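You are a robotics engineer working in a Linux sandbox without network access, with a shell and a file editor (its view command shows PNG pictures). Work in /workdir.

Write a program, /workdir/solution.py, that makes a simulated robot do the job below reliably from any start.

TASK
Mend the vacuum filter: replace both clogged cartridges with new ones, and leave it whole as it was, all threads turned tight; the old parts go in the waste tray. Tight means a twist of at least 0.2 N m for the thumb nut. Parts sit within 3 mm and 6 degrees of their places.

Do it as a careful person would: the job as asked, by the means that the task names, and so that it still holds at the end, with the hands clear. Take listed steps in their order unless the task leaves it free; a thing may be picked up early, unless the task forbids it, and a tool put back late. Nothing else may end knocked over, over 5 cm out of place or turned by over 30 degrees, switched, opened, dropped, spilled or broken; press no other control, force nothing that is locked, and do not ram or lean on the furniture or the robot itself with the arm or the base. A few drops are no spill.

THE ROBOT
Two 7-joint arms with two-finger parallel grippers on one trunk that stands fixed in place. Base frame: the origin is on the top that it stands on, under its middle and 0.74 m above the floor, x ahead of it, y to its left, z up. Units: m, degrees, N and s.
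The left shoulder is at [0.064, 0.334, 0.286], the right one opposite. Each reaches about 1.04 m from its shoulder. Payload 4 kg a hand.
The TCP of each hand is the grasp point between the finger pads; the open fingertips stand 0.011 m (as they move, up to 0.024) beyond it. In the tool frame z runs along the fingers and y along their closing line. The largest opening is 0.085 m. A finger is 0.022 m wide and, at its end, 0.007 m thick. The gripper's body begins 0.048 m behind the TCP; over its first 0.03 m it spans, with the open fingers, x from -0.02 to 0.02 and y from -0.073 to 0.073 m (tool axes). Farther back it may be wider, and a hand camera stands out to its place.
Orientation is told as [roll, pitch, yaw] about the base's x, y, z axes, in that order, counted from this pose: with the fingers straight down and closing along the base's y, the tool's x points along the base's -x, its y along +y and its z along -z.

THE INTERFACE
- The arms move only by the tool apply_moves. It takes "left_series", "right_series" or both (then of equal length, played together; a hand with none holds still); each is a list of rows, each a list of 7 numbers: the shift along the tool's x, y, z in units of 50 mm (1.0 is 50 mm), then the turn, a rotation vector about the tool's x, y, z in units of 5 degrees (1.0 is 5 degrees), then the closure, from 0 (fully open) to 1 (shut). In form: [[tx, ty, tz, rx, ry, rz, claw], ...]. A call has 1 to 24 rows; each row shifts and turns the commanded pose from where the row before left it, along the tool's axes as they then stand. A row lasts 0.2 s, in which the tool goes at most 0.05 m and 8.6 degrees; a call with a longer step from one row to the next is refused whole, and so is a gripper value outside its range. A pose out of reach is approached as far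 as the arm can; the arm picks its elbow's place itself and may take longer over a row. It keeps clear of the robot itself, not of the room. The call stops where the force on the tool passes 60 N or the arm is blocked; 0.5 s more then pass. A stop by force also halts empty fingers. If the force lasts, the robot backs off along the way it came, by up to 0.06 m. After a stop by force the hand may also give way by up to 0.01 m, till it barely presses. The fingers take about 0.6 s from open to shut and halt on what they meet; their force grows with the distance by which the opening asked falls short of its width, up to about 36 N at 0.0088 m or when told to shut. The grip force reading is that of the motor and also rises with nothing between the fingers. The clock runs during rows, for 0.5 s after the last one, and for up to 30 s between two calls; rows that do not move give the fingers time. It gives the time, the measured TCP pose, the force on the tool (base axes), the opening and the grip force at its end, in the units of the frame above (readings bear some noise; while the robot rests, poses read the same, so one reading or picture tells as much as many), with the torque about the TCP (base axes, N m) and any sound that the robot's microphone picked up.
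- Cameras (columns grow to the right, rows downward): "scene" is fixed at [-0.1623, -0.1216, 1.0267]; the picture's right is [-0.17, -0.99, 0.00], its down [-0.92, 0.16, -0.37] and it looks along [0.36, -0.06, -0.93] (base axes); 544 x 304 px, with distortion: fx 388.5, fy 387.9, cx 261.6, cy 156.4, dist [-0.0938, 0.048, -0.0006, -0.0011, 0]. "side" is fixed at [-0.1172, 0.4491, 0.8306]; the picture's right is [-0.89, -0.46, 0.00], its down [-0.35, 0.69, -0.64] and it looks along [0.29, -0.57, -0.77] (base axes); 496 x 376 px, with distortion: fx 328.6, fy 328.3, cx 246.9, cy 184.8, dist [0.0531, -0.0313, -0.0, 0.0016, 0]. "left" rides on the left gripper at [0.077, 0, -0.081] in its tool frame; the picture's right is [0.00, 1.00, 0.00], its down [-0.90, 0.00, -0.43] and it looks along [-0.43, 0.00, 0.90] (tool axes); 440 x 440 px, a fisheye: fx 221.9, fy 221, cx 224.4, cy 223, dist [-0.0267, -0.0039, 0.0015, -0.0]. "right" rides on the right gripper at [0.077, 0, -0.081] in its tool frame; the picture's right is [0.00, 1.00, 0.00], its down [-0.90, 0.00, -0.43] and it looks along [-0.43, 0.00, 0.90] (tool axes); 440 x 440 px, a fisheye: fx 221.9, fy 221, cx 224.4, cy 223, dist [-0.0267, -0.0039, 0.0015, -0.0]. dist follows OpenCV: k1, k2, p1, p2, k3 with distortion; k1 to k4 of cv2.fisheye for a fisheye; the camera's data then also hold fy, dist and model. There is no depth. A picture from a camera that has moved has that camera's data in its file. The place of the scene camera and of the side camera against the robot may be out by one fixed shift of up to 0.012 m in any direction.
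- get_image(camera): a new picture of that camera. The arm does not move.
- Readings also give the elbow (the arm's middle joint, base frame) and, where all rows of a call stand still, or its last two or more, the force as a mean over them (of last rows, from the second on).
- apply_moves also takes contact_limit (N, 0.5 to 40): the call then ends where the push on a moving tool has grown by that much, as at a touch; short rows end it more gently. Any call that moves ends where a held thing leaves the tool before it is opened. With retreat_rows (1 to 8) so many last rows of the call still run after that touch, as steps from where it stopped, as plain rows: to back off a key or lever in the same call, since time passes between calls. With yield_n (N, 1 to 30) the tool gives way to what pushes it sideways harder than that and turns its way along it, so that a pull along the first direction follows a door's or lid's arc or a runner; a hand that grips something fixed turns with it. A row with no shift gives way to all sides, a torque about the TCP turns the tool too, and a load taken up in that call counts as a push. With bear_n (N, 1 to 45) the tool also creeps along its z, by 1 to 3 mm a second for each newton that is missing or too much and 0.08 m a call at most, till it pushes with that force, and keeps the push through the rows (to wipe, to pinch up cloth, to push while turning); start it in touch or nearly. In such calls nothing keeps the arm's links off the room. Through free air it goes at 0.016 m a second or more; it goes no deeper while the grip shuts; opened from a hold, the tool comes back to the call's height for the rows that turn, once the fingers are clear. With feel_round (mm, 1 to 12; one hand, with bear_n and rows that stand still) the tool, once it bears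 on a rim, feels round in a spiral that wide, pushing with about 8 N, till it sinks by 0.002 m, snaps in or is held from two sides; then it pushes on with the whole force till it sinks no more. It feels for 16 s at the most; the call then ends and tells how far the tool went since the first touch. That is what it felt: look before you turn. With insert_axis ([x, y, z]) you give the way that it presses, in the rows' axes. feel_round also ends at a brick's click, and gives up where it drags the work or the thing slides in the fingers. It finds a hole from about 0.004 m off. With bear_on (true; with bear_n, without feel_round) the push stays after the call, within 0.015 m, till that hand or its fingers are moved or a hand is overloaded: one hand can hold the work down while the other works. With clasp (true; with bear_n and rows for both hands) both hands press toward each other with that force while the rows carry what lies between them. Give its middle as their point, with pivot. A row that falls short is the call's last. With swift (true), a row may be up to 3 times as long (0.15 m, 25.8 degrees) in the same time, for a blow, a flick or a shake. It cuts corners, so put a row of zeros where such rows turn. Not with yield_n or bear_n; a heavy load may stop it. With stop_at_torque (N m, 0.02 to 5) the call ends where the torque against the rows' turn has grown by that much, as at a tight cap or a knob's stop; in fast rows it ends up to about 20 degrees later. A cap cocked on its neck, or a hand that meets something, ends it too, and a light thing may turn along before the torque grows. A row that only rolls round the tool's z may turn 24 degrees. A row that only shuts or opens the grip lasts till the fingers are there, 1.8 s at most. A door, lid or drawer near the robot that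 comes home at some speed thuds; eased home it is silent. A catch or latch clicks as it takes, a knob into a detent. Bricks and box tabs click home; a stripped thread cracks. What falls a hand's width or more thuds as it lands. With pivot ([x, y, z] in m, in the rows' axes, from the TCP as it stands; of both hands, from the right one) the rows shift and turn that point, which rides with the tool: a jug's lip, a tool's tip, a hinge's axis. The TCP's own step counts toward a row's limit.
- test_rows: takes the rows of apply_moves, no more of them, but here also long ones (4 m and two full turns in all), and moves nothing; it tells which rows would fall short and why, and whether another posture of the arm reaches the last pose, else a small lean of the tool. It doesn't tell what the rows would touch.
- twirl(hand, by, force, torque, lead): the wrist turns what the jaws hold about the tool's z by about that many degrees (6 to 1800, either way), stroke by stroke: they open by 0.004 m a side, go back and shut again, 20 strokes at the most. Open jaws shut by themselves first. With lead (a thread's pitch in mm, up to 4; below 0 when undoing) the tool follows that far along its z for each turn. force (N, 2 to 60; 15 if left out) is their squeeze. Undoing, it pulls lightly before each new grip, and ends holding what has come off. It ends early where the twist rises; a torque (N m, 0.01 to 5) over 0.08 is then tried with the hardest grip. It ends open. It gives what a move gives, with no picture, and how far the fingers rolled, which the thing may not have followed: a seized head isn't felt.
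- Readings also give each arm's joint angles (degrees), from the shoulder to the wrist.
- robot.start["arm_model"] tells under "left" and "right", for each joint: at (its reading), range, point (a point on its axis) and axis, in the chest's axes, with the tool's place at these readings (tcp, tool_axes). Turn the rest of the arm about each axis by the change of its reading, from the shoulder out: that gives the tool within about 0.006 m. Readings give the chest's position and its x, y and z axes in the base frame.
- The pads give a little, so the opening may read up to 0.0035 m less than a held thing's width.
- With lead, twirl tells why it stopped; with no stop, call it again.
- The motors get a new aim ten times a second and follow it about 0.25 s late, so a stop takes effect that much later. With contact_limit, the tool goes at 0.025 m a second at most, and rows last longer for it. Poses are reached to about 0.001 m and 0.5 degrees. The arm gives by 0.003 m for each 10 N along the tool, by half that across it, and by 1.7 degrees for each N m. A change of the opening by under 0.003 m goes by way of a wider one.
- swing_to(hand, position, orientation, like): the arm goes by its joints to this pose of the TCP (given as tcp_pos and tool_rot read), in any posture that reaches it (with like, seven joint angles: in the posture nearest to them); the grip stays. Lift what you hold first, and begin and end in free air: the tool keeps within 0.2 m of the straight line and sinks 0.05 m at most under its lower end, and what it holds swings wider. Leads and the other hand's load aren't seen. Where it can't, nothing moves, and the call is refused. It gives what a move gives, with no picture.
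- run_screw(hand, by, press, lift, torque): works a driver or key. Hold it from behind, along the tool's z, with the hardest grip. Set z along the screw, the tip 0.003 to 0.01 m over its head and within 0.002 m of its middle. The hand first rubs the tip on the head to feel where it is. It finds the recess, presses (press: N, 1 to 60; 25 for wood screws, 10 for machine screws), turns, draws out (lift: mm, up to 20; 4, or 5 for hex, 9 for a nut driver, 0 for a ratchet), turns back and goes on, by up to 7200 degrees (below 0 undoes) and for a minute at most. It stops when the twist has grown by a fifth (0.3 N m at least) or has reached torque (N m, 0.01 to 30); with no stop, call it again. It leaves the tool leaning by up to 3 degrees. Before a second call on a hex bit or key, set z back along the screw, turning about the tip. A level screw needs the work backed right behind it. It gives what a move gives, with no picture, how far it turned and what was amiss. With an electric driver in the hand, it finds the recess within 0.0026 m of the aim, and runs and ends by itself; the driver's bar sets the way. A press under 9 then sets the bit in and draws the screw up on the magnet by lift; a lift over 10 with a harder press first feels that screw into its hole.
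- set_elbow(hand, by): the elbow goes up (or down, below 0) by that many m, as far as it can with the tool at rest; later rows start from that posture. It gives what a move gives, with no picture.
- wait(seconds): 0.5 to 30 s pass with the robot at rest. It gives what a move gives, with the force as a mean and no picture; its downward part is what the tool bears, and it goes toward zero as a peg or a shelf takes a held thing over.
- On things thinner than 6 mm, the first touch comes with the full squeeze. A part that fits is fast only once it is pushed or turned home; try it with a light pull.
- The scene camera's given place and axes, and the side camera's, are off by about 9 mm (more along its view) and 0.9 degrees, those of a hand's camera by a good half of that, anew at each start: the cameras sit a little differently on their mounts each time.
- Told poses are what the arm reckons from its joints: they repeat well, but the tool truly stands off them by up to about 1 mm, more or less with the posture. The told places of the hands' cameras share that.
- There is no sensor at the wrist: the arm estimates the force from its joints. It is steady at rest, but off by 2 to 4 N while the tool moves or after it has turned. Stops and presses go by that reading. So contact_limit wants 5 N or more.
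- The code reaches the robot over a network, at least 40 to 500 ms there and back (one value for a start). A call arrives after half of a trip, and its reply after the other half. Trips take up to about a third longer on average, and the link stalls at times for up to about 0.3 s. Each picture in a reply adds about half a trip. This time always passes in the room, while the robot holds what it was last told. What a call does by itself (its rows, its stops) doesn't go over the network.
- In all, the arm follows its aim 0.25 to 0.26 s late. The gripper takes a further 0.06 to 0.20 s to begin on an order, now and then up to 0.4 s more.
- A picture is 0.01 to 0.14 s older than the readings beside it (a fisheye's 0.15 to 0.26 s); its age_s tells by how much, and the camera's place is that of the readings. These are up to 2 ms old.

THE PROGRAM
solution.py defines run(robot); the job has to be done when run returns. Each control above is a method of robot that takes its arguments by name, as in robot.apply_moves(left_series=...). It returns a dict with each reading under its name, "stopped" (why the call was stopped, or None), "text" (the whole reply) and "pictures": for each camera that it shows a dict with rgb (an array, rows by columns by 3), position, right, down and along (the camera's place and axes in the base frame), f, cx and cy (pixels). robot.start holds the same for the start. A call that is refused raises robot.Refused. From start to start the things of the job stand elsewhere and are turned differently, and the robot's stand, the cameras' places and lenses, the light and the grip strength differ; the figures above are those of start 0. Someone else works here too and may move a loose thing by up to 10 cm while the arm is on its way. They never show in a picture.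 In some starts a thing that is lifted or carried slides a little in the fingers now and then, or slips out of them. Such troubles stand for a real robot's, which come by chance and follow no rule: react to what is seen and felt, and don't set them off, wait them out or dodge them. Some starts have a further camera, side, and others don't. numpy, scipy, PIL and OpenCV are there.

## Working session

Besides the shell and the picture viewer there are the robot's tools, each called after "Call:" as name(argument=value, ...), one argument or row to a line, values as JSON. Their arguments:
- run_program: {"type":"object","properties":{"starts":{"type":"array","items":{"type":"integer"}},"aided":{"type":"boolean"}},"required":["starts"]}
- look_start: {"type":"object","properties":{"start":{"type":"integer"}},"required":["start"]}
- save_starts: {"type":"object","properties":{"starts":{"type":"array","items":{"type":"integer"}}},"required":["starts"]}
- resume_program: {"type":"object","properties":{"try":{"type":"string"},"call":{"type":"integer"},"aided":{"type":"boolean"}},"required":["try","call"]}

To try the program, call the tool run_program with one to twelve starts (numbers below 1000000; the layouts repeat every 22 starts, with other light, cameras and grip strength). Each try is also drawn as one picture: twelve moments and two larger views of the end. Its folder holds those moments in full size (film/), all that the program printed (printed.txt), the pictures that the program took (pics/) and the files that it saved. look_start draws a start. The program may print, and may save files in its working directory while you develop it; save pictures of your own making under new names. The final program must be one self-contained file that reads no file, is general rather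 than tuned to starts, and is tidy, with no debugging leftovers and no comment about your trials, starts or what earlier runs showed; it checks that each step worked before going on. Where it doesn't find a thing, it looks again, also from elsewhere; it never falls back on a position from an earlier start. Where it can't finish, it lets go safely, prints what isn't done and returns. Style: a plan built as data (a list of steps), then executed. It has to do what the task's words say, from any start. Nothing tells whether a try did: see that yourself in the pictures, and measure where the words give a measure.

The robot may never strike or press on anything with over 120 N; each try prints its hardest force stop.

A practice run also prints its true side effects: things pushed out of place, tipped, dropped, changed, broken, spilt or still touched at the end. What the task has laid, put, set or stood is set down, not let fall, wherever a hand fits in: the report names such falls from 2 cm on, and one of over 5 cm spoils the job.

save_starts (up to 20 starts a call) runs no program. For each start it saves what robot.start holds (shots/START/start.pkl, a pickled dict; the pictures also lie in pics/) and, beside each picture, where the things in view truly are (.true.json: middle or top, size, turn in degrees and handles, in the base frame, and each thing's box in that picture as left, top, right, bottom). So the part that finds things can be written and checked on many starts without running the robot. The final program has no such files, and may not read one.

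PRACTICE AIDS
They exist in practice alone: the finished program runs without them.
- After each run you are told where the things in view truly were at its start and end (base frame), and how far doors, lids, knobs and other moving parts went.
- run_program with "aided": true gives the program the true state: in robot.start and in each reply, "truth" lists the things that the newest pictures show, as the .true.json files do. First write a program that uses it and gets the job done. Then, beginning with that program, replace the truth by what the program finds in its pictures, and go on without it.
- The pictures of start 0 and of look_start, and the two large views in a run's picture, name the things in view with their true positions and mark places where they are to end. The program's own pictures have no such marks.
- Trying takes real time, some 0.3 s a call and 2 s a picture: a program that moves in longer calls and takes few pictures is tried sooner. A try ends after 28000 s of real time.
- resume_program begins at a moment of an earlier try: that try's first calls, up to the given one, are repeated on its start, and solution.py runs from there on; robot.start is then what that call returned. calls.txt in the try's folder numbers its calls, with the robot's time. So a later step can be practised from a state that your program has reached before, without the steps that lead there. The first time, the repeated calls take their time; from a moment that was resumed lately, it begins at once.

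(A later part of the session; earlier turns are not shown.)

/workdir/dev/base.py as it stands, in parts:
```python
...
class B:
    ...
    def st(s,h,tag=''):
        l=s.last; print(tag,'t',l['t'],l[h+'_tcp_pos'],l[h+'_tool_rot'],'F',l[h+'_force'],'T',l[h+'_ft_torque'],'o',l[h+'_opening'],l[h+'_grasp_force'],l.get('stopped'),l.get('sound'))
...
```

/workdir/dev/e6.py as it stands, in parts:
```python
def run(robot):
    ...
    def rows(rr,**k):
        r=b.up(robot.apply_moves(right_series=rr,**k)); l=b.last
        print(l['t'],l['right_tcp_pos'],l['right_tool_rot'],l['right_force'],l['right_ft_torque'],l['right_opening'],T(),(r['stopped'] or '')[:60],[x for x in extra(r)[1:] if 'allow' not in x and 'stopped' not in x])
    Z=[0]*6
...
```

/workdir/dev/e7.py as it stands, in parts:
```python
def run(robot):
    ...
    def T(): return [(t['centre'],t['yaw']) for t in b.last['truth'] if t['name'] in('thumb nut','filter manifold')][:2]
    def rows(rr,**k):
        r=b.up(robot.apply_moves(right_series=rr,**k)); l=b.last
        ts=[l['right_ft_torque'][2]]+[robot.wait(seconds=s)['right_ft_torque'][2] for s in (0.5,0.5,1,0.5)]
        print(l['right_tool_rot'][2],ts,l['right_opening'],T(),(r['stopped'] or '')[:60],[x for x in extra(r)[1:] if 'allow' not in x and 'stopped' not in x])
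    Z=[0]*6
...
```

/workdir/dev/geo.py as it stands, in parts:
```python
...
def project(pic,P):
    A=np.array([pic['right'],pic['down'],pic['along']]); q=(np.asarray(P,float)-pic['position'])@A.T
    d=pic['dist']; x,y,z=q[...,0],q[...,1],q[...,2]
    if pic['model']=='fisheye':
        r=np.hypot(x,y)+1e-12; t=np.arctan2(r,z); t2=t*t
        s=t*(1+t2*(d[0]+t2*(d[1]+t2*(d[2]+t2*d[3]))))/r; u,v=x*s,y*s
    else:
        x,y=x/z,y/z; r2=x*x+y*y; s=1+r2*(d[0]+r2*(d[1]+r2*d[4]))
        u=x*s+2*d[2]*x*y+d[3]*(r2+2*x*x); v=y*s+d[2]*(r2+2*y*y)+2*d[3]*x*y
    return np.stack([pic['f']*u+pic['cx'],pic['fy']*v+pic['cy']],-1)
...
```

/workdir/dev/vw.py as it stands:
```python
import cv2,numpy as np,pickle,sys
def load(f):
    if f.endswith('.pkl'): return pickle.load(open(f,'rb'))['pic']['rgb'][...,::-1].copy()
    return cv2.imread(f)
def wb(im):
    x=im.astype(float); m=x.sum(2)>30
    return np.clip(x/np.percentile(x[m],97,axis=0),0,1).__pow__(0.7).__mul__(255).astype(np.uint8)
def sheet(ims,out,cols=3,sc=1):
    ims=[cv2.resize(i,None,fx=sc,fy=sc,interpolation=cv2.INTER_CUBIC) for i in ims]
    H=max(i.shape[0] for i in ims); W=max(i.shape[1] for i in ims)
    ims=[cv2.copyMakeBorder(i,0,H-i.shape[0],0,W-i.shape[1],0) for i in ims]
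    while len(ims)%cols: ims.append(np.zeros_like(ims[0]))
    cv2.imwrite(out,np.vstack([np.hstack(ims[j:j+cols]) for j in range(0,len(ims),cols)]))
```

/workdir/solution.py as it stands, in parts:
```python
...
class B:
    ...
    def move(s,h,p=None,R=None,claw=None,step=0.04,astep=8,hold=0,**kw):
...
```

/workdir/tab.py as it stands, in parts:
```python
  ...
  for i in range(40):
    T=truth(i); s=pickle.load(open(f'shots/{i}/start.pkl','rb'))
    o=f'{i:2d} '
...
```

View /workdir/v/a.png

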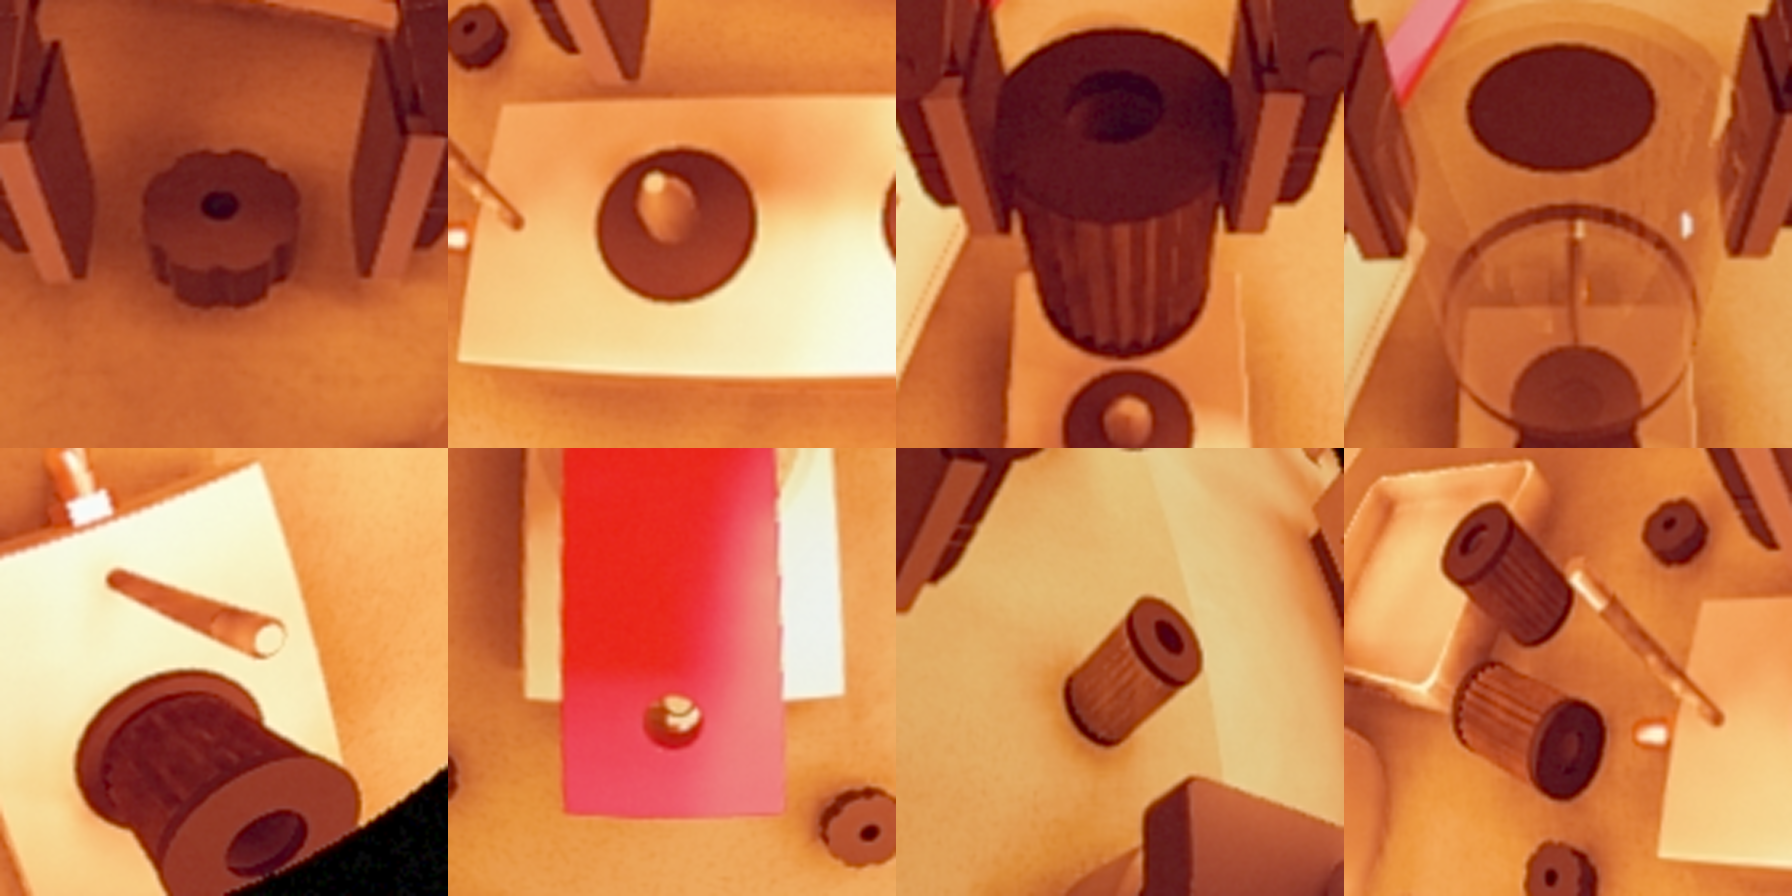

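```bash
cd /workdir; mkdir -p src; cat > src/p0_head.py <<'E'
"""Mend the vacuum filter: renew both cartridges and leave the filter whole and tight.

The hand cameras find each thing by fitting its outline; a small model of the arms and the
bench picks the hand and its way; PLAN, near the end, lists the steps that run() executes.
Lengths are in m and angles in degrees, in the robot's base frame, unless a name says otherwise.
"""
import itertools
from collections import namedtuple

import cv2
import numpy as np
from scipy.spatial.transform import Rotation

# ---------------------------------------------------------------- geometry

X, Y, Z = np.eye(3)
FINGERS_DOWN = np.diag([-1.0, 1.0, -1.0])


def unit(v):
    return v / (np.linalg.norm(v, axis=-1, keepdims=True) + 1e-12)


def length(v):
    return np.linalg.norm(v, axis=-1)


def wrap(angle, period=360.0):
    return (angle + period / 2) % period - period / 2


def turn(axis, angle):
    return Rotation.from_rotvec(np.asarray(axis, float) * angle, degrees=True).as_matrix()


def angle_between(a, b):
    return np.degrees(np.arccos(np.clip((unit(a) * unit(b)).sum(-1), -1, 1)))


def bearing(v):
    return np.degrees(np.arctan2(v[..., 1], v[..., 0]))


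class Pose:
    """A place p and axes R (as columns)."""

    def __init__(self, p=(0, 0, 0), R=np.eye(3)):
        self.p, self.R = np.array(p, float), np.array(R, float)

    def __call__(self, points):
        return np.asarray(points, float) @ self.R.T + self.p

    def __mul__(self, other):
        return Pose(self(other.p), self.R @ other.R)

    def inverse(self):
        return Pose(-self.p @ self.R, self.R.T)

    def shifted(self, by):
        return Pose(self.p + by, self.R)

    def at_height(self, z):
        return Pose([self.p[0], self.p[1], z], self.R)

    def nudged(self, step):
        """Shifted by step[:3] and turned about its own place by the rotation vector step[3:]."""
        return Pose(self.p + step[:3], turn(step[3:], 1) @ self.R)

    @property
    def yaw(self):
        return bearing(self.R[:, 0])

    @property
    def tilt(self):
        return angle_between(self.R[:, 2], Z)


def flat(x, y, yaw=0.0, z=0.0):
    return Pose([x, y, z], turn(Z, yaw))


def ring(radius, *heights, x=0.0, count=40):
    a = np.arange(count) * 2 * np.pi / count
    return np.vstack([np.c_[x + radius * np.cos(a), radius * np.sin(a), np.full(count, z)] for z in heights])


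def corners(xs, ys, zs):
    return np.array(list(itertools.product(xs, ys, zs)), float)


def slab(long, wide, *heights):
    return corners((-long / 2, long / 2), (-wide / 2, wide / 2), heights)


def tip_reach(opening):
    """How far the fingertips stand beyond the TCP: they swing on links as they shut."""
    return 0.011 + 0.0532 * (np.sqrt(1 - ((opening / 2 - 0.0049) / 0.0572) ** 2) - 0.7536)


E
cat > src/p2_vision.py <<'E'
# ---------------------------------------------------------------- vision

# A convex piece of a thing: its corner points, and whether it is darker, lighter or redder than
# what lies round it. A piece with no shade only hides the pieces that are listed before it.
Piece = namedtuple("Piece", "points shade")
Fit = namedtuple("Fit", "pose match seen")

SLIDE = np.array([[*X * 0.02, 0, 0, 0], [*Y * 0.02, 0, 0, 0]])
SLIDE_AND_TURN = np.vstack([SLIDE, [0, 0, 0, *Z * 10]])
MOUNT_DOUBT = np.array([0.005, 0.005, 0.005, 0.5, 0.5, 0.5])


def hull_from(eye, points):
    """The corner points on the outline of a convex piece as seen from eye, in their order."""
    rays = unit(points - eye)
    ahead = unit(rays.mean(0))
    right = unit(np.cross(ahead, X if abs(ahead[0]) < 0.7 else Y))
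    plane = rays @ np.c_[right, np.cross(ahead, right)] / np.maximum(rays @ ahead, 0.05)[:, None]
    return points[cv2.convexHull(plane.astype(np.float32), returnPoints=False)[:, 0]]


def along(hull, spacing):
    """Evenly spaced points of a closed outline, and its direction at each."""
    sides = np.roll(hull, -1, 0) - hull
    ends = np.cumsum(length(sides))
    count = max(16, int(ends[-1] / spacing))
    at = (np.arange(count) + 0.5) * ends[-1] / count
    side = np.searchsorted(ends, at)
    direction = unit(sides[side])
    return hull[side] + sides[side] - direction * (ends[side] - at)[:, None], direction


def behind(eye, hull, points, margin):
    """Which points are seen inside the outline, or within margin (radians) of it."""
    inward = unit(np.cross(hull - eye, np.roll(hull, -1, 0) - eye))
    return (unit(points - eye) @ inward.T).min(1) > -margin


def gripper_pieces(opening):
    """The gripper as its own camera sees it, in the tool frame."""
    half, tip = opening / 2, tip_reach(opening)
    finger = [np.vstack([corners((-0.011, 0.011), (half, half + 0.008), [tip]),
                         corners((-0.011, 0.011), (half, half + 0.018), [tip - 0.025, tip - 0.045])]),
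              np.vstack([corners((-0.02, 0.02), (half + 0.002, half + 0.034), [tip - 0.04, tip - 0.055]),
                         corners((-0.02, 0.02), (0.006, 0.075), [-0.085])])]
    return finger + [points * [1, -1, 1] for points in finger] + [corners((-0.02, 0.03), (-0.04, 0.04), (-0.07, -0.11))]


class View:
    """One picture of a hand's camera. mount is how far that camera sits off its told place."""

    def __init__(self, picture, tool, opening, mount, load=()):
        self.picture, self.tool, self.opening, self.load = picture, tool, opening, list(load)
        r, g, b = cv2.split(cv2.GaussianBlur(picture["rgb"].astype(np.float32), (0, 0), 0.7))
        self.light = 0.6 * r + 0.4 * g
        self.shades = {"light": 0.4 * r + 0.6 * g, "dark": -self.light, "red": 0.5 * (r - 2.5 * g + 1.5 * b)}
        self.set_mount(mount)

    def set_mount(self, mount):
        """Take the camera's true seat; while it isn't known (None), keep well off the fingers."""
        self.mount = np.zeros(6) if mount is None else mount
        self.camera = self.camera_at(self.mount)
        self.eye = self.camera.p
        rows, columns = self.light.shape
        clear = np.zeros((rows, columns), np.uint8)
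        cv2.circle(clear, (round(self.picture["cx"]), round(self.picture["cy"])), round(1.03 * self.picture["f"]), 1, -1)
        for points in [self.tool(points) for points in gripper_pieces(self.opening)] + self.load:
            outline = self.project(along(hull_from(self.eye, points), 0.003)[0])
            cv2.fillPoly(clear, [outline.round().astype(np.int32)], 0)
            cv2.polylines(clear, [outline.round().astype(np.int32)], True, 0, 30 if mount is None else 7)
        self.clear = clear.astype(np.float32)

    def camera_at(self, mount):
        told = Pose(self.picture["position"], np.c_[self.picture["right"], self.picture["down"], self.picture["along"]])
        return told * Pose().nudged(mount)

    def project(self, points, camera=None):
        camera = camera or self.camera
        q = (points - camera.p) @ camera.R
        off = np.hypot(q[..., 0], q[..., 1]) + 1e-12
        angle = np.arctan2(off, q[..., 2])
        scale = angle * np.polyval([*self.picture["dist"][3::-1], 1], np.minimum(angle, 1.6) ** 2) / off
        return q[..., :2] * scale[..., None] * [self.picture["f"], self.picture["fy"]] + [self.picture["cx"], self.picture["cy"]]

    @staticmethod
    def sample(image, pixels):
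        grid = np.atleast_3d(pixels.T).T.astype(np.float32)
        return cv2.remap(image, grid[..., 0], grid[..., 1], cv2.INTER_LINEAR).reshape(pixels.shape[:-1])

    def shows(self, pixels):
        return self.sample(self.clear, pixels) > 0.99

    def edges(self, model, pose, reach):
        """For the visible outline of a model: its points, the nearest fitting edge within reach
        pixels of each, the outward normals and the contrasts; and the share that is in the picture."""
        eye = pose.inverse()(self.eye)
        hulls = [hull_from(eye, piece.points) for piece in model]
        steps = np.arange(-reach - 1.5, reach + 1.51, 0.5)
        found, expected = [], 0
        for n, piece in enumerate(model):
            if not piece.shade:
                continue
            points, direction = along(hulls[n], 0.014 * length(hulls[n].mean(0) - eye))
            free = np.ones(len(points), bool)
            for k, other in enumerate(model):
                if k > n or (k < n and other.shade == piece.shade):
                    free &= ~behind(eye, hulls[k], points, 0.004 if other.shade == piece.shade else 0.015)
            expected += free.sum()
            pixels = self.project(pose(points))
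            normals = unit(self.project(pose(points + 1e-4 * direction)) - pixels)[:, ::-1] * [1, -1]
            free &= self.shows(pixels + 2 * normals) & self.shows(pixels - 2 * normals)
            if not free.any():
                continue
            points, pixels, normals = points[free], pixels[free], normals[free]
            line = pixels[:, None] + steps[:, None] * normals[:, None]
            shade, shown = self.sample(self.shades[piece.shade], line), self.shows(line)
            drop = (shade[:, :-4] - shade[:, 4:]) * (shown[:, :-4] & shown[:, 4:])
            best = 1 + (drop * (1 - 0.4 * (steps[2:-2] / reach) ** 2))[:, 1:-1].argmax(1)
            before, peak, after = (drop[np.arange(len(best)), best + k] for k in (-1, 0, 1))
            shift = steps[2 + best] + np.clip(0.25 * (after - before) / (2 * peak - before - after + 1e-6), -0.5, 0.5)
            pixels = pixels + shift[:, None] * normals
            found.append((points, pixels, normals, peak / (self.sample(self.light, pixels) + 25)))
        if not found:
            return np.zeros((0, 3)), np.zeros((0, 2)), np.zeros((0, 2)), np.zeros(0), 0.0
        columns = [np.concatenate(column) for column in zip(*found)]
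        return (*columns, len(columns[0]) / expected)


def fit(views, model, pose, freedom, reaches=(5, 3, 2), fit_mount=False):
    """Move a model, by the rows of freedom, till its outline lies on the edges in the views.
    With fit_mount the camera's seat is fitted too, and the views are left with it."""
    count, swell, match, seen = len(freedom), 0.0, 0.0, 0.0
    mount = views[0].mount.copy()
    total = np.r_[np.zeros(count + 1), mount / MOUNT_DOUBT if fit_mount else []]
    for reach in reaches:
        edges = [view.edges(model, pose, reach) for view in views]
        contrast = np.concatenate([edge[3] for edge in edges])
        if len(contrast) < 8:
            return Fit(pose, 0.0, 0.0)

        def misses(step):
            moved = pose.nudged(step[:count] @ freedom)
            cameras = [view.camera_at(mount + step[-6:] * MOUNT_DOUBT) if fit_mount else None for view in views]
            return np.concatenate([((view.project(moved(points), camera) - pixels) * normals).sum(1)
                                   for view, camera, (points, pixels, normals, _, _) in zip(views, cameras, edges)]
                                  ) + swell + 0.05 * step[count]

        step = np.zeros(len(total))
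        miss = misses(step)
        slopes = np.column_stack([(misses(probe * 1e-3) - miss) * 1e3 for probe in np.eye(len(total))])
        trust = np.clip((contrast - 0.04) / 0.12, 0, 1)
        for scale in np.linspace(0.7 * reach, 0.15 * reach + 0.2, 6):
            weighted = slopes.T * (4 * trust / (1 + ((miss + slopes @ step) / scale) ** 2) ** 2)
            step = -np.linalg.solve(weighted @ slopes + np.eye(len(total)), weighted @ miss + total)
        total += step
        pose, swell = pose.nudged(step[:count] @ freedom), swell + 0.05 * step[count]
        if fit_mount:
            mount = mount + step[-6:] * MOUNT_DOUBT
            for view in views:
                view.set_mount(mount)
        match = np.mean(trust * np.clip(2 - abs(miss + slopes @ step) / 0.7, 0, 1))
        seen = np.mean([edge[4] for edge in edges])
    return Fit(pose, match, seen)


E
cat > dev/lib.py <<'E'
import sys,pickle,glob,os
sys.path.insert(0,'/workdir/dev'); sys.path.insert(0,'/workdir')
from vw import sheet,load
exec(''.join(open(f).read() for f in sorted(glob.glob('/workdir/src/p*.py'))))
def tool_of(st,h): return Pose(st[h+'_tcp_pos'],Rotation.from_euler('xyz',st[h+'_tool_rot'],degrees=True).as_matrix()@FINGERS_DOWN)
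def V(f,mount=None,h='right'):
    d=pickle.load(open(glob.glob('/workdir/runs/'+f+'.pkl')[0],'rb')); st=d['st']; h=d.get('h',h)
    v=View(d['pic'],tool_of(st,h),st[h+'_opening'],mount); v.st=st; v.d=d; return v
def overlay(v,items=(),sc=2,reach=2,mask=True):
    im=cv2.resize(v.picture['rgb'][...,::-1],None,fx=sc,fy=sc,interpolation=cv2.INTER_CUBIC)
    if mask:
        m=cv2.resize(v.clear,None,fx=sc,fy=sc,interpolation=0).astype(np.uint8)
        cv2.drawContours(im,cv2.findContours(m,cv2.RETR_LIST,1)[0],-1,(255,128,0),1)
    for model,pose in items:
        P,px,n,c,_=v.edges(model,pose,reach)
        for q,f,cc in zip(v.project(pose(P)),px,c):
            ok=cc>0.08 and length(q-f)<1.0
            cv2.circle(im,tuple(np.round(((q+.5)*sc-.5)*8).astype(int).tolist()),8,(0,255,0) if ok else (255,0,0),-1,cv2.LINE_AA,3)
    return im[::-1,::-1]
def ps(p): return '(%.4f %.4f %.4f yaw %.2f tilt %.1f)'%(*p.p,p.yaw,p.tilt)
np.set_printoptions(precision=4,suppress=True,linewidth=170)
E
cat > dev/t1.py <<'E'
from lib import *
def model(L=.22,W=.09,rs=.024,rn=.0128,yoke=True,nuts=(-1,1),cart=True,sx=.042,zs=.035):
    m=[Piece(slab(L,W,.03),'light')]+[Piece(ring(rs,.03,zs,x=s*sx),'dark') for s in (-1,1)]+[Piece(ring(.003,.03,.116,x=s*.094,count=8),None) for s in (-1,1)]
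    if cart: m+=[Piece(ring(.019,.035,.091,x=s*.042),None) for s in (-1,1)]
    if yoke: m+=[Piece(slab(.216,.028,.098,.11),'red')]
    m+=[Piece(ring(rn,.116,.128,x=s*.094),'dark') for s in nuts]
    return m
if __name__=='__main__':
    vs=[V('003*/f0'),V('003*/f1'),V('003*/f2'),V('004*/n0')]
    f=fit(vs,model(),flat(.194,.024,-75),SLIDE_AND_TURN,(12,8,5,3,2,2),True); print(ps(f.pose),f[1:],vs[0].mount)
    ws=[V('007*/m0'),V('007*/m1'),V('007*/m2')]; m2=model(yoke=0,nuts=(),cart=0)
    g=fit(ws,m2,flat(.195,.02,-75),SLIDE_AND_TURN,(12,8,5,3,2,2),True); print(ps(g.pose),g[1:],ws[0].mount)
    sheet([overlay(vs[k],[(model(),f.pose)]) for k in (1,3)]+[overlay(ws[k],[(m2,g.pose)]) for k in (1,2)],'v/a.png',2)
E
python3 dev/t1.py
```

```text
(0.1930 0.0188 0.0000 yaw -74.80 tilt 0.0) (np.float64(0.8692889756802397), np.float64(0.9903763759804891)) [-0.0068 -0.     -0.0005 -0.1432 -0.2337  0.4271]
(0.1943 0.0196 0.0000 yaw -74.61 tilt 0.0) (np.float64(0.8663956915490062), np.float64(0.9784250269687162)) [-0.0037  0.0007 -0.001  -0.3427  0.0346  0.2259]
```

View /workdir/v/a.png

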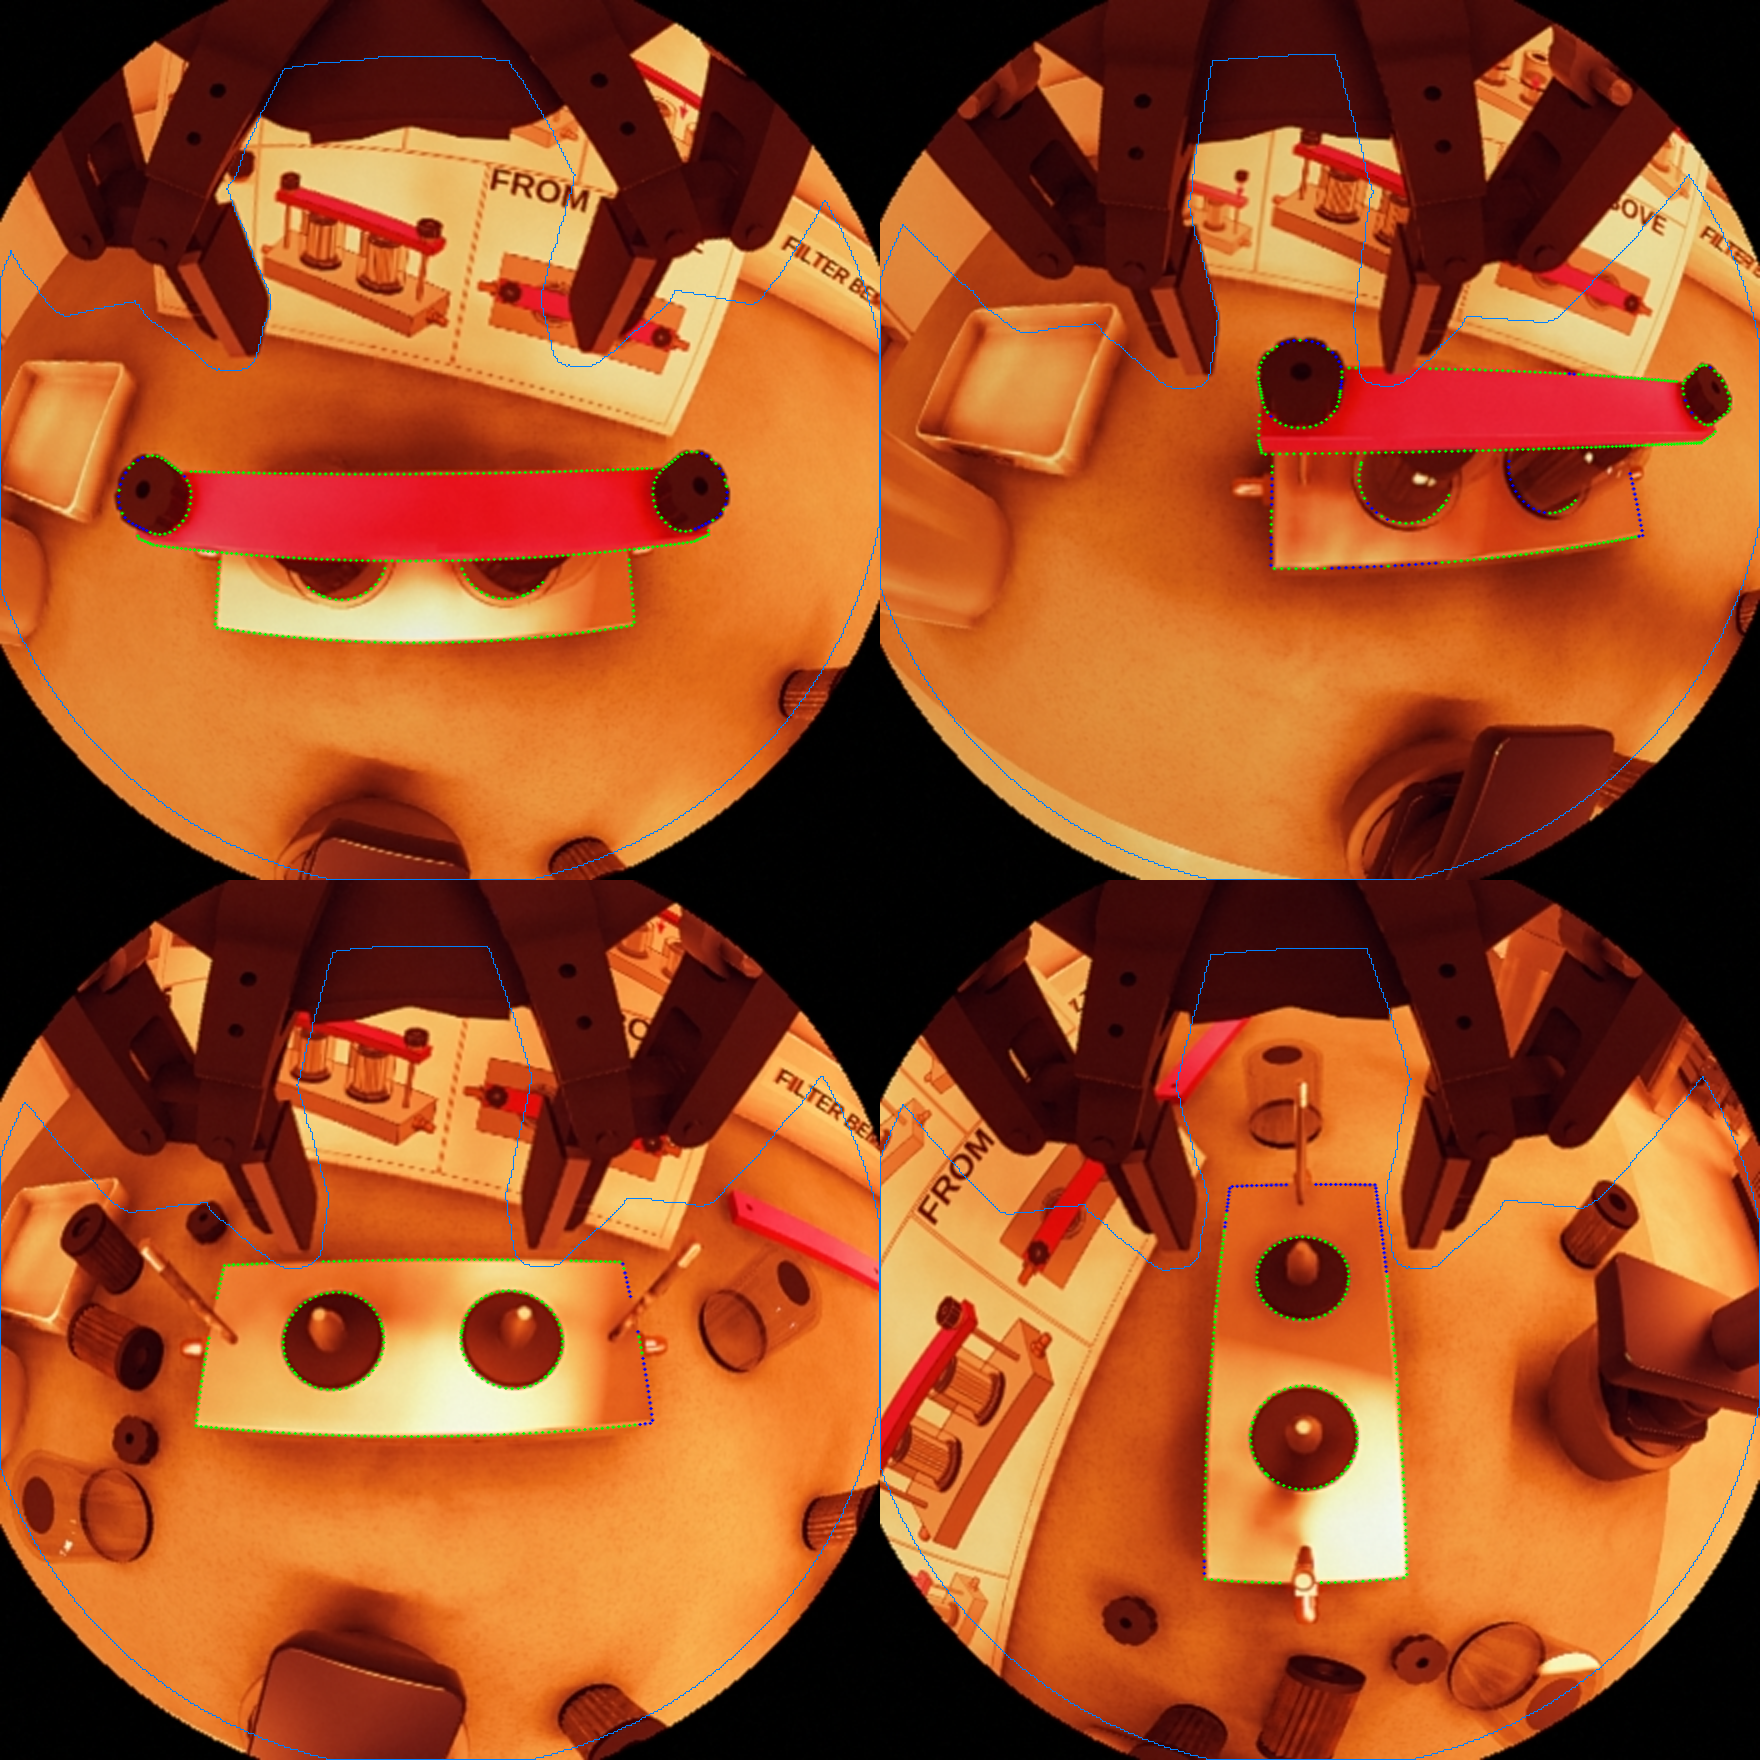

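```bash
cd /workdir; sed -i 's/corners((-0.02, 0.03), (-0.04, 0.04), (-0.07, -0.11))/corners((-0.02, 0.03), (-0.04, 0.04), (-0.06, -0.11))/' src/p2_vision.py; cat > dev/t2.py <<'E'
from lib import *
import geo
P=[]
for i in range(40):
    s=pickle.load(open(f'shots/{i}/start.pkl','rb'))['pictures']
    P+=[s[c] for c in ('side','scene') if c in s]
for z in (0.15,.3,.45,.6,.7,.8,.85):
    xs=np.arange(-.25,.05,.005); acc=[]
    for p in P:
        uv=geo.project(p,np.c_[xs,0*xs,0*xs+z]); r=p['rgb'][...,0].astype(np.float32); r/=np.median(r)
        acc.append(cv2.remap(r,uv[None,:,0].astype('f4'),uv[None,:,1].astype('f4'),1,borderValue=np.nan)[0])
    m=np.nanmean(acc,0); k=m<np.nanmin(m)+0.04; print(z,xs[k].min(),xs[k].max(),np.nanmin(m))
vs=[V('007*/m0'),V('007*/m1'),V('007*/m2')]
from t1 import model
def rms(vs,m,pose,fm=True):
    f=fit(vs,m,pose,SLIDE_AND_TURN,(8,5,3,2,2),fm); r=[]
    for v in vs:
        Pp,px,n,c,_=v.edges(m,f.pose,2); r.append(((v.project(f.pose(Pp))-px)*n).sum(1)[c>.1])
    r=np.concatenate(r); return '%.3f %.3f'%(np.mean(np.minimum(abs(r-np.median(r)),1)),np.median(r)),ps(f.pose),vs[0].mount
for k in [{},{'rs':.0245},{'rs':.0235},{'rs':.025},{'sx':.0415},{'sx':.0425},{'L':.219},{'L':.221},{'W':.089},{'zs':.034},{'zs':.033}]:
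    print(k,*rms(vs,model(yoke=0,nuts=(),cart=0,**k),flat(.195,.02,-75)))
mount=vs[0].mount
ws=[V('003*/f0',mount),V('005*/a3',mount),V('007*/bowl1_f',mount),V('007*/nut_c',mount)]
for lean in (20,23,25,27,30):
  for fr in (-.0965,):
    t=np.tan(np.radians(lean)); m=[Piece(np.array([[x,fr+z*t,z] for x in(-.21,.21) for z in (0.003,.265)]),'light')]
    print(lean,*rms(ws[1:],m,flat(.41,.088,-92),False))
E
python3 dev/t2.py
```

```text
0.15 -0.029999999999999805 -0.009999999999999787 0.4599204
0.3 -0.05999999999999983 -0.04499999999999982 0.49363786
0.45 -0.09999999999999987 -0.08499999999999985 0.49476725
0.6 -0.1299999999999999 -0.12499999999999989 0.46614036
0.7 -0.15999999999999992 -0.1499999999999999 0.46440113
0.8 -0.10499999999999987 -0.09999999999999987 0.32830098
0.85 -0.15499999999999992 -0.1299999999999999 0.31551972
{} 0.282 0.133 (0.1943 0.0196 0.0000 yaw -74.62 tilt 0.0) [-0.0037  0.0007 -0.001  -0.3425  0.0382  0.2268]
{'rs': 0.0245} 0.247 0.331 (0.1944 0.0197 0.0000 yaw -74.59 tilt 0.0) [-0.0035  0.0014 -0.0008 -0.202  -0.015   0.2129]
{'rs': 0.0235} 0.398 -0.136 (0.1943 0.0196 0.0000 yaw -74.55 tilt 0.0) [-0.0035  0.0006 -0.0018 -0.4072 -0.0086  0.1721]
{'rs': 0.025} 0.379 0.363 (0.1944 0.0196 0.0000 yaw -74.42 tilt 0.0) [-0.0029  0.0014 -0.0016 -0.241  -0.1676  0.0606]
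{'sx': 0.0415} 0.342 0.256 (0.1943 0.0194 0.0000 yaw -74.51 tilt 0.0) [-0.0037  0.0009 -0.0006 -0.279   0.0153  0.1315]
{'sx': 0.0425} 0.258 -0.015 (0.1944 0.0197 0.0000 yaw -74.63 tilt 0.0) [-0.0035  0.0007 -0.0017 -0.4051 -0.0034  0.2426]
{'L': 0.219} 0.268 0.174 (0.1944 0.0197 0.0000 yaw -74.67 tilt 0.0) [-0.0036  0.0006 -0.0004 -0.3684  0.0259  0.2648]
{'L': 0.221} 0.307 0.092 (0.1943 0.0195 0.0000 yaw -74.54 tilt 0.0) [-0.0039  0.0009 -0.0015 -0.3152  0.07    0.1708]
{'W': 0.089} 0.257 0.026 (0.1944 0.0196 0.0000 yaw -74.48 tilt 0.0) [-0.004   0.0015 -0.0001 -0.1502  0.1171  0.1691]
{'zs': 0.034} 0.333 0.084 (0.1943 0.0196 0.0000 yaw -74.56 tilt 0.0) [-0.0037  0.0006 -0.0011 -0.3699  0.0469  0.2075]
{'zs': 0.033} 0.385 0.049 (0.1943 0.0195 0.0000 yaw -74.55 tilt 0.0) [-0.0036  0.0004 -0.0013 -0.3954 -0.0081  0.1922]
20 0.626 0.064 (0.4090 0.0890 0.0000 yaw -92.19 tilt 0.0) [-0.0036  0.0004 -0.0013 -0.3954 -0.0081  0.1922]
23 0.634 0.067 (0.4088 0.0886 0.0000 yaw -92.18 tilt 0.0) [-0.0036  0.0004 -0.0013 -0.3954 -0.0081  0.1922]
25 0.607 0.069 (0.4087 0.0884 0.0000 yaw -92.20 tilt 0.0) [-0.0036  0.0004 -0.0013 -0.3954 -0.0081  0.1922]
27 0.539 0.062 (0.4085 0.0885 0.0000 yaw -92.16 tilt 0.0) [-0.0036  0.0004 -0.0013 -0.3954 -0.0081  0.1922]
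30 0.497 0.051 (0.4080 0.0889 0.0000 yaw -92.09 tilt 0.0) [-0.0036  0.0004 -0.0013 -0.3954 -0.0081  0.1922]
```

```bash
cd /workdir; cat > src/p3_reach.py <<'E'
# ---------------------------------------------------------------- reach and clearance

class Solid:
    """A box whose upright edges are rounded by radius; so also a cylinder."""

    def __init__(self, pose, size, radius=0.0):
        self.pose, self.radius = pose, radius
        self.half = np.array(size) / 2 - [radius, radius, 0]

    def distance(self, points):
        q = abs((points - self.pose.p) @ self.pose.R) - self.half
        side = length(np.maximum(q[..., :2], 0)) + np.minimum(q[..., :2].max(-1), 0) - self.radius
        return np.hypot(np.maximum(side, 0), np.maximum(q[..., 2], 0)) + np.minimum(np.maximum(side, q[..., 2]), 0)


def standing(pose, size, radius=0.0):
    return Solid(pose * Pose([0, 0, size[2] / 2]), size, radius)


def rod(a, b, radius):
    a, b = np.array(a, float), np.array(b, float)
    axes = Rotation.align_vectors([b - a], [Z])[0].as_matrix()
    return Solid(Pose((a + b) / 2, axes), (2 * radius, 2 * radius, length(b - a)), radius)


POST = [rod((0, 0, 0), (0, 0, 0.09), 0.052),
        Solid(Pose((-0.015, 0, 0.095)), (0.172, 0.058, 0.04), 0.01),
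        rod((-0.008, 0, 0.1), (-0.17, 0, 0.76), 0.022),
        Solid(Pose((-0.12, 0, 0.82)), (0.14, 0.16, 0.14))]
SELF_GAP = 0.015
TRAVEL_HEIGHT = 0.21


def tool_axes(heading, lean=0.0):
    """Fingers down, with the camera toward heading; a lean above 0 tips the fingers toward it."""
    heading, lean = np.broadcast_arrays(np.radians(heading), np.radians(lean))
    out = np.stack([np.cos(heading), np.sin(heading), 0 * heading], -1)
    c, s = np.cos(lean)[..., None], np.sin(lean)[..., None]
    return np.stack([c * out + s * Z, np.cross(out, Z), s * out - c * Z], -1)


def heading_and_lean(R):
    out = unit(np.cross(Z, R[..., 1]))
    return bearing(out), np.degrees(np.arctan2((R[..., 2] * out).sum(-1), -R[..., 2, 2]))


def hand_balls(opening):
    """Balls (x, y, z, radius) that fill the fingers, gripper, cameras and wrist, in the tool frame."""
    half, tip = opening / 2, tip_reach(opening)
    side = np.array([[-0.006, half + 0.004, tip - 0.005, 0.005], [0.006, half + 0.004, tip - 0.005, 0.005],
                     [0, half + 0.008, tip - 0.02, 0.012], [0, half + 0.012, tip - 0.036, 0.015],
                     [0, half + 0.018, tip - 0.054, 0.02], [0, 0.034 + 0.45 * half, -0.063, 0.024],
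                     [0.052, 0.024, -0.155, 0.026]])
    middle = [[0, 0, -0.085, 0.038], [0, 0, -0.125, 0.042], [0, 0, -0.165, 0.044], [0, 0, -0.205, 0.042],
              [0, 0, -0.245, 0.042], [0, 0, -0.3, 0.058], [0.08, 0, -0.088, 0.024]]
    return np.vstack([side, side * [1, -1, 1, 1], middle])


def gap(solids, centres, radii):
    """The least room between the solids and each set of balls."""
    return np.min([(solid.distance(centres) - radii).min(-1) for solid in solids], 0)


class Linkage:
    """The geometry of one arm, from the model that the robot gives."""

    def __init__(self, model, chest):
        self.at, self.axes = np.array(model["at"]), unit(np.array(model["axis"]))
        self.points = np.array(model["point"]) + chest
        self.limits = np.array(model["range"])[:, 1]
        self.foot = self.points[0] * [1, 1, 0]
        self.shoulder = self.foot + Z * self.points[1, 2]
        self.upper, self.fore, self.hand = length(np.diff([*self.points[1::2], model["tcp"] + chest], axis=0))
        self.roll_sign = -np.sign(self.axes[6] @ np.array(model["tool_axes"])[:, 2])

    def solids(self, angles):
        """The arm as the other one has to keep clear of it."""
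        moved, points, axes = Pose(), [], []
        for point, axis, change in zip(self.points, self.axes, np.array(angles) - self.at):
            points.append(moved(point))
            axes.append(moved.R @ axis)
            moved = moved * Pose(point, turn(axis, change)) * Pose(-point)
        shoulder, elbow, wrist = points[1::2]
        return [self.column(), rod(shoulder - 0.068 * axes[1], shoulder + 0.068 * axes[1], 0.05),
                rod(shoulder, elbow, 0.058), rod(elbow - 0.068 * axes[3], elbow + 0.068 * axes[3], 0.05),
                rod(elbow, wrist, 0.055), rod(wrist, wrist + (self.hand + 0.03) * unit(points[6] - wrist), 0.1)]

    def column(self):
        return rod(self.foot, self.shoulder + 0.046 * Z, 0.048)

    def posture(self, p, R):
        """For many tool poses, with the elbow up: the elbows, the wrists and the degrees to spare
        at the tightest joint."""
        wrist = p - self.hand * R[..., 2]
        span, toward = length(wrist - self.shoulder), unit(wrist - self.shoulder)
        bend = (span ** 2 - self.upper ** 2 - self.fore ** 2) / (2 * self.upper * self.fore)
        bend = np.degrees(np.arccos(np.clip(bend, -1, 1)))
        forward = np.clip((self.upper ** 2 - self.fore ** 2 + span ** 2) / (2 * span), 0, self.upper)[..., None]
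        elbow = self.shoulder + forward * toward + np.sqrt(self.upper ** 2 - forward ** 2) * unit(Z - toward * toward[..., 2:])
        nod = angle_between(wrist - elbow, R[..., 2])
        roll = bearing(np.einsum("...i,...ij->...j", wrist - elbow, R))
        aside = length((wrist - self.shoulder)[..., :2])
        spare = [self.limits[0] - 30 - abs(bearing(toward)), self.limits[3] - bend, bend - 18, (aside - 0.15) * 200,
                 self.limits[5] - nod, nod - 15, self.limits[6] - 15 - abs(roll)]
        return elbow, wrist, np.min(spare, 0)

    def ease(self, p, R, balls, things, robot):
        """How easy many tool poses are: below 0 out of reach or touching, 1 with room to spare."""
        elbow, wrist, spare = self.posture(p, R)
        share = np.linspace(0, 1, 6)[:, None]
        links = np.concatenate([elbow[..., None, :] + share * (end - elbow)[..., None, :]
                                for end in (wrist, self.shoulder)], -2)
        hand = p[..., None, :] + np.einsum("...ij,kj->...ki", R, balls[:, :3])
        room = [gap(things, hand, balls[:, 3]) - 0.003, gap(things + robot, links, 0.055 + SELF_GAP),
                gap(robot + [self.column()], hand, balls[:, 3] + SELF_GAP)]
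        return np.minimum(np.minimum(np.min(room, 0) / 0.025, (spare - 2) / 15), 1)

    def way(self, start, goal, bulge=0.0, rise=0.0, roll=None, count=24):
        """Tool poses from start to goal, swung round the arm's foot so that the last joint never
        has to pass its stop. roll is that joint's reading at the start."""
        ends, rests = [], []
        for pose in (start, goal):
            heading, lean = heading_and_lean(pose.R)
            wrist = pose.p - self.hand * pose.R[:, 2] - self.foot
            ends.append([length(wrist[:2]), bearing(wrist), pose.p[2], wrap(heading - bearing(wrist)), lean])
            rests.append(Rotation.from_matrix(tool_axes(heading, lean).T @ pose.R).as_rotvec())
        if roll is not None:
            ends[0][3] = roll * self.roll_sign + wrap(ends[0][3] - roll * self.roll_sign)
        radius, around, z, twist, lean = np.linspace(*ends, count + 1).T
        arch = np.sin(np.linspace(0, np.pi, count + 1))
        R = tool_axes(around + twist, lean) @ Rotation.from_rotvec(np.linspace(*rests, count + 1)).as_matrix()
        p = self.foot + (radius + bulge * arch)[:, None] * tool_axes(around)[..., 0] + self.hand * R[..., 2]
        p[:, 2] = z + rise * np.minimum(2 * arch, 1)
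        return p, R


def rows_along(p, R, claw, stride=0.048, swing=8.4):
    """Rows for apply_moves that follow the poses, each at most stride long and swing wide."""
    turns = Rotation.from_matrix(R)
    steps = (turns[:-1].inv() * turns[1:]).as_rotvec(degrees=True)
    effort = np.r_[0, np.cumsum(np.maximum(length(np.diff(p, axis=0)) / stride, length(steps) / swing) + 1e-6)]
    at = np.interp(np.linspace(0, effort[-1], int(np.ceil(effort[-1])) + 1), effort, np.arange(len(p)))
    index = np.minimum(at.astype(int), len(p) - 2)
    poses = [Pose(p[i] + share * (p[i + 1] - p[i]), R[i] @ turn(steps[i], share)) for i, share in zip(index, at - index)]
    moves = [a.inverse() * b for a, b in zip(poses, poses[1:])]
    return [np.r_[move.p / 0.05, Rotation.from_matrix(move.R).as_rotvec(degrees=True) / 5, claw].tolist() for move in moves]


E
cat > dev/e8.py <<'E'
import pickle,time
class D:
    def __init__(s,robot):
        s.r=robot; s.l=dict(robot.start); s.claw={'left':0.,'right':0.}
        s.k={h:Linkage(robot.start['arm_model'][h],np.array(robot.start['chest position'])) for h in ('left','right')}
        s.f=open('log.txt','w')
    def log(s,*a): print('%.1f'%s.l['t'],*a,file=s.f,flush=True)
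    def up(s,r):
        s.l.update(r); e=[l for l in r['text'].split('\n') if not l.startswith(('left_','right_','chest','t:','taken')) and 'allow' not in l]
        if e: s.log('   !',e)
        return r
    def tool(s,h): return Pose(s.l[h+'_tcp_pos'],Rotation.from_euler('xyz',s.l[h+'_tool_rot'],degrees=True).as_matrix()@FINGERS_DOWN)
    def rows(s,h,rows,**k):
        for i in range(0,len(rows),24):
            r=s.up(s.r.apply_moves(**{h+'_series':rows[i:i+24]},**k))
            if r['stopped']: break
        return r
    def go(s,h,goal):
        s.rows(h,rows_along(*s.k[h].way(s.tool(h),goal,roll=s.l[h+'_joint angles'][6]),s.claw[h])+[[0]*6+[s.claw[h]]])
        t=s.tool(h); e,w,sp=s.k[h].posture(t.p,t.R)
        s.log(h,'go',goal.p.round(3),'err %.4f'%length(t.p-goal.p),s.l[h+'_joint angles'],'elbow low by %.3f spare %.0f'%(e[2]-s.l[h+'_elbow'][2],sp))
        d=e[2]-s.l[h+'_elbow'][2]
        if d>0.015:
            s.up(s.r.set_elbow(hand=h,by=float(d))); s.log('  elbow',s.l[h+'_joint angles'],'%.3f'%(e[2]-s.l[h+'_elbow'][2]),'err %.4f'%length(s.tool(h).p-goal.p))
    def line(s,h,goal,stride=0.04,**k):
        t=s.tool(h); return s.rows(h,rows_along(np.array([t.p,goal.p]),np.array([t.R,goal.R]),s.claw[h],stride),**k)
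    def shot(s,h,name):
        r=s.up(s.r.get_image(camera=h))
        pickle.dump({'h':h,'pic':r['pictures'][h],'st':{k:v for k,v in s.l.items() if k!='pictures'}},open(name+'.pkl','wb'))
    def polar(s,h,r,th,z,phi=0,lean=0):
        th=th*(1 if h=='left' else -1); return Pose(s.k[h].foot+r*tool_axes(th)[:,0]+z*Z,tool_axes(th+phi,lean))
    def T(s,n): return [t for t in s.l['truth'] if n in t['name'] and 'centre' in t]
def run(robot):
    d=D(robot); F=d.T('manif')[0]; C=np.array(F['centre']); N=[np.array(t['centre']) for t in d.T('new')]
    for h in ('left','right'):
        t=d.tool(h); d.line(h,t.at_height(0.38)); v=unit((t.p-d.k[h].foot)*[1,1,0]); d.line(h,Pose(d.k[h].foot+0.29*v+0.38*Z,t.R))
    for h in ('left','right'):
        d.go(h,d.polar(h,0.27,35,0.33)); d.shot(h,'side_'+h)
        d.go(h,d.polar(h,0.40,100,0.36)); d.shot(h,'park_'+h)
    h='right' if C[1]>0 else 'left'; o='left' if h=='right' else 'right'
    d.go(h,d.polar(h,0.29,20,0.36))
    d.go(h,Pose([0.22,0,0.34],tool_axes(180))); d.shot(h,'mid')
    th=bearing(C-d.k[h].foot); sg=1 if h=='right' else -1
    for i,(phi,z) in enumerate(((100,0.2),(0,0.26),(-100,0.2))):
        R=tool_axes(th+sg*phi); d.go(h,Pose([*(C-0.03*R[:,0])[:2],z],R)); d.shot(h,f'cal{i}')
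    d.go(h,Pose([0.2,0,0.24],tool_axes(th)))
    rng=np.random.default_rng(int(abs(C[1])*1e4)); out=[]; body=POST+d.k[o].solids(d.l[o+'_joint angles']); n=0
    far=[Solid(Pose([0,0,-5]),(1,1,1))]
    p=np.c_[rng.uniform(-.08,.3,6000),rng.uniform(-.45,.45,6000),np.full(6000,.055)]; R=tool_axes(rng.uniform(-180,180,6000),rng.choice([0,0,15,-15,30,-30,45,-45],6000))
    e=d.k[h].ease(p,R,hand_balls(0.085),far,body)
    for i in np.where((e>-0.6)&(e<0.8))[0][:25]:
        g=Pose(p[i],R[i]); a,b=d.k[h].way(d.tool(h),g.at_height(0.21),roll=d.l[h+'_joint angles'][6])
        a=np.vstack([a,np.linspace(a[-1],g.p,5)[1:]]); b=np.concatenate([b,[g.R]*4])
        rows=rows_along(a,b,0,0.08,20); t0=time.time()
        r=robot.test_rows(**{h+'_series':rows[:24]}); out.append((a,b,len(rows),r['text'],time.time()-t0))
    pickle.dump((h,robot.start['arm_model'],d.l[o+'_joint angles'],out),open('probe.dat','wb'))
E
cat src/p*.py dev/e8.py > solution.py
```

```text
(no output)
```

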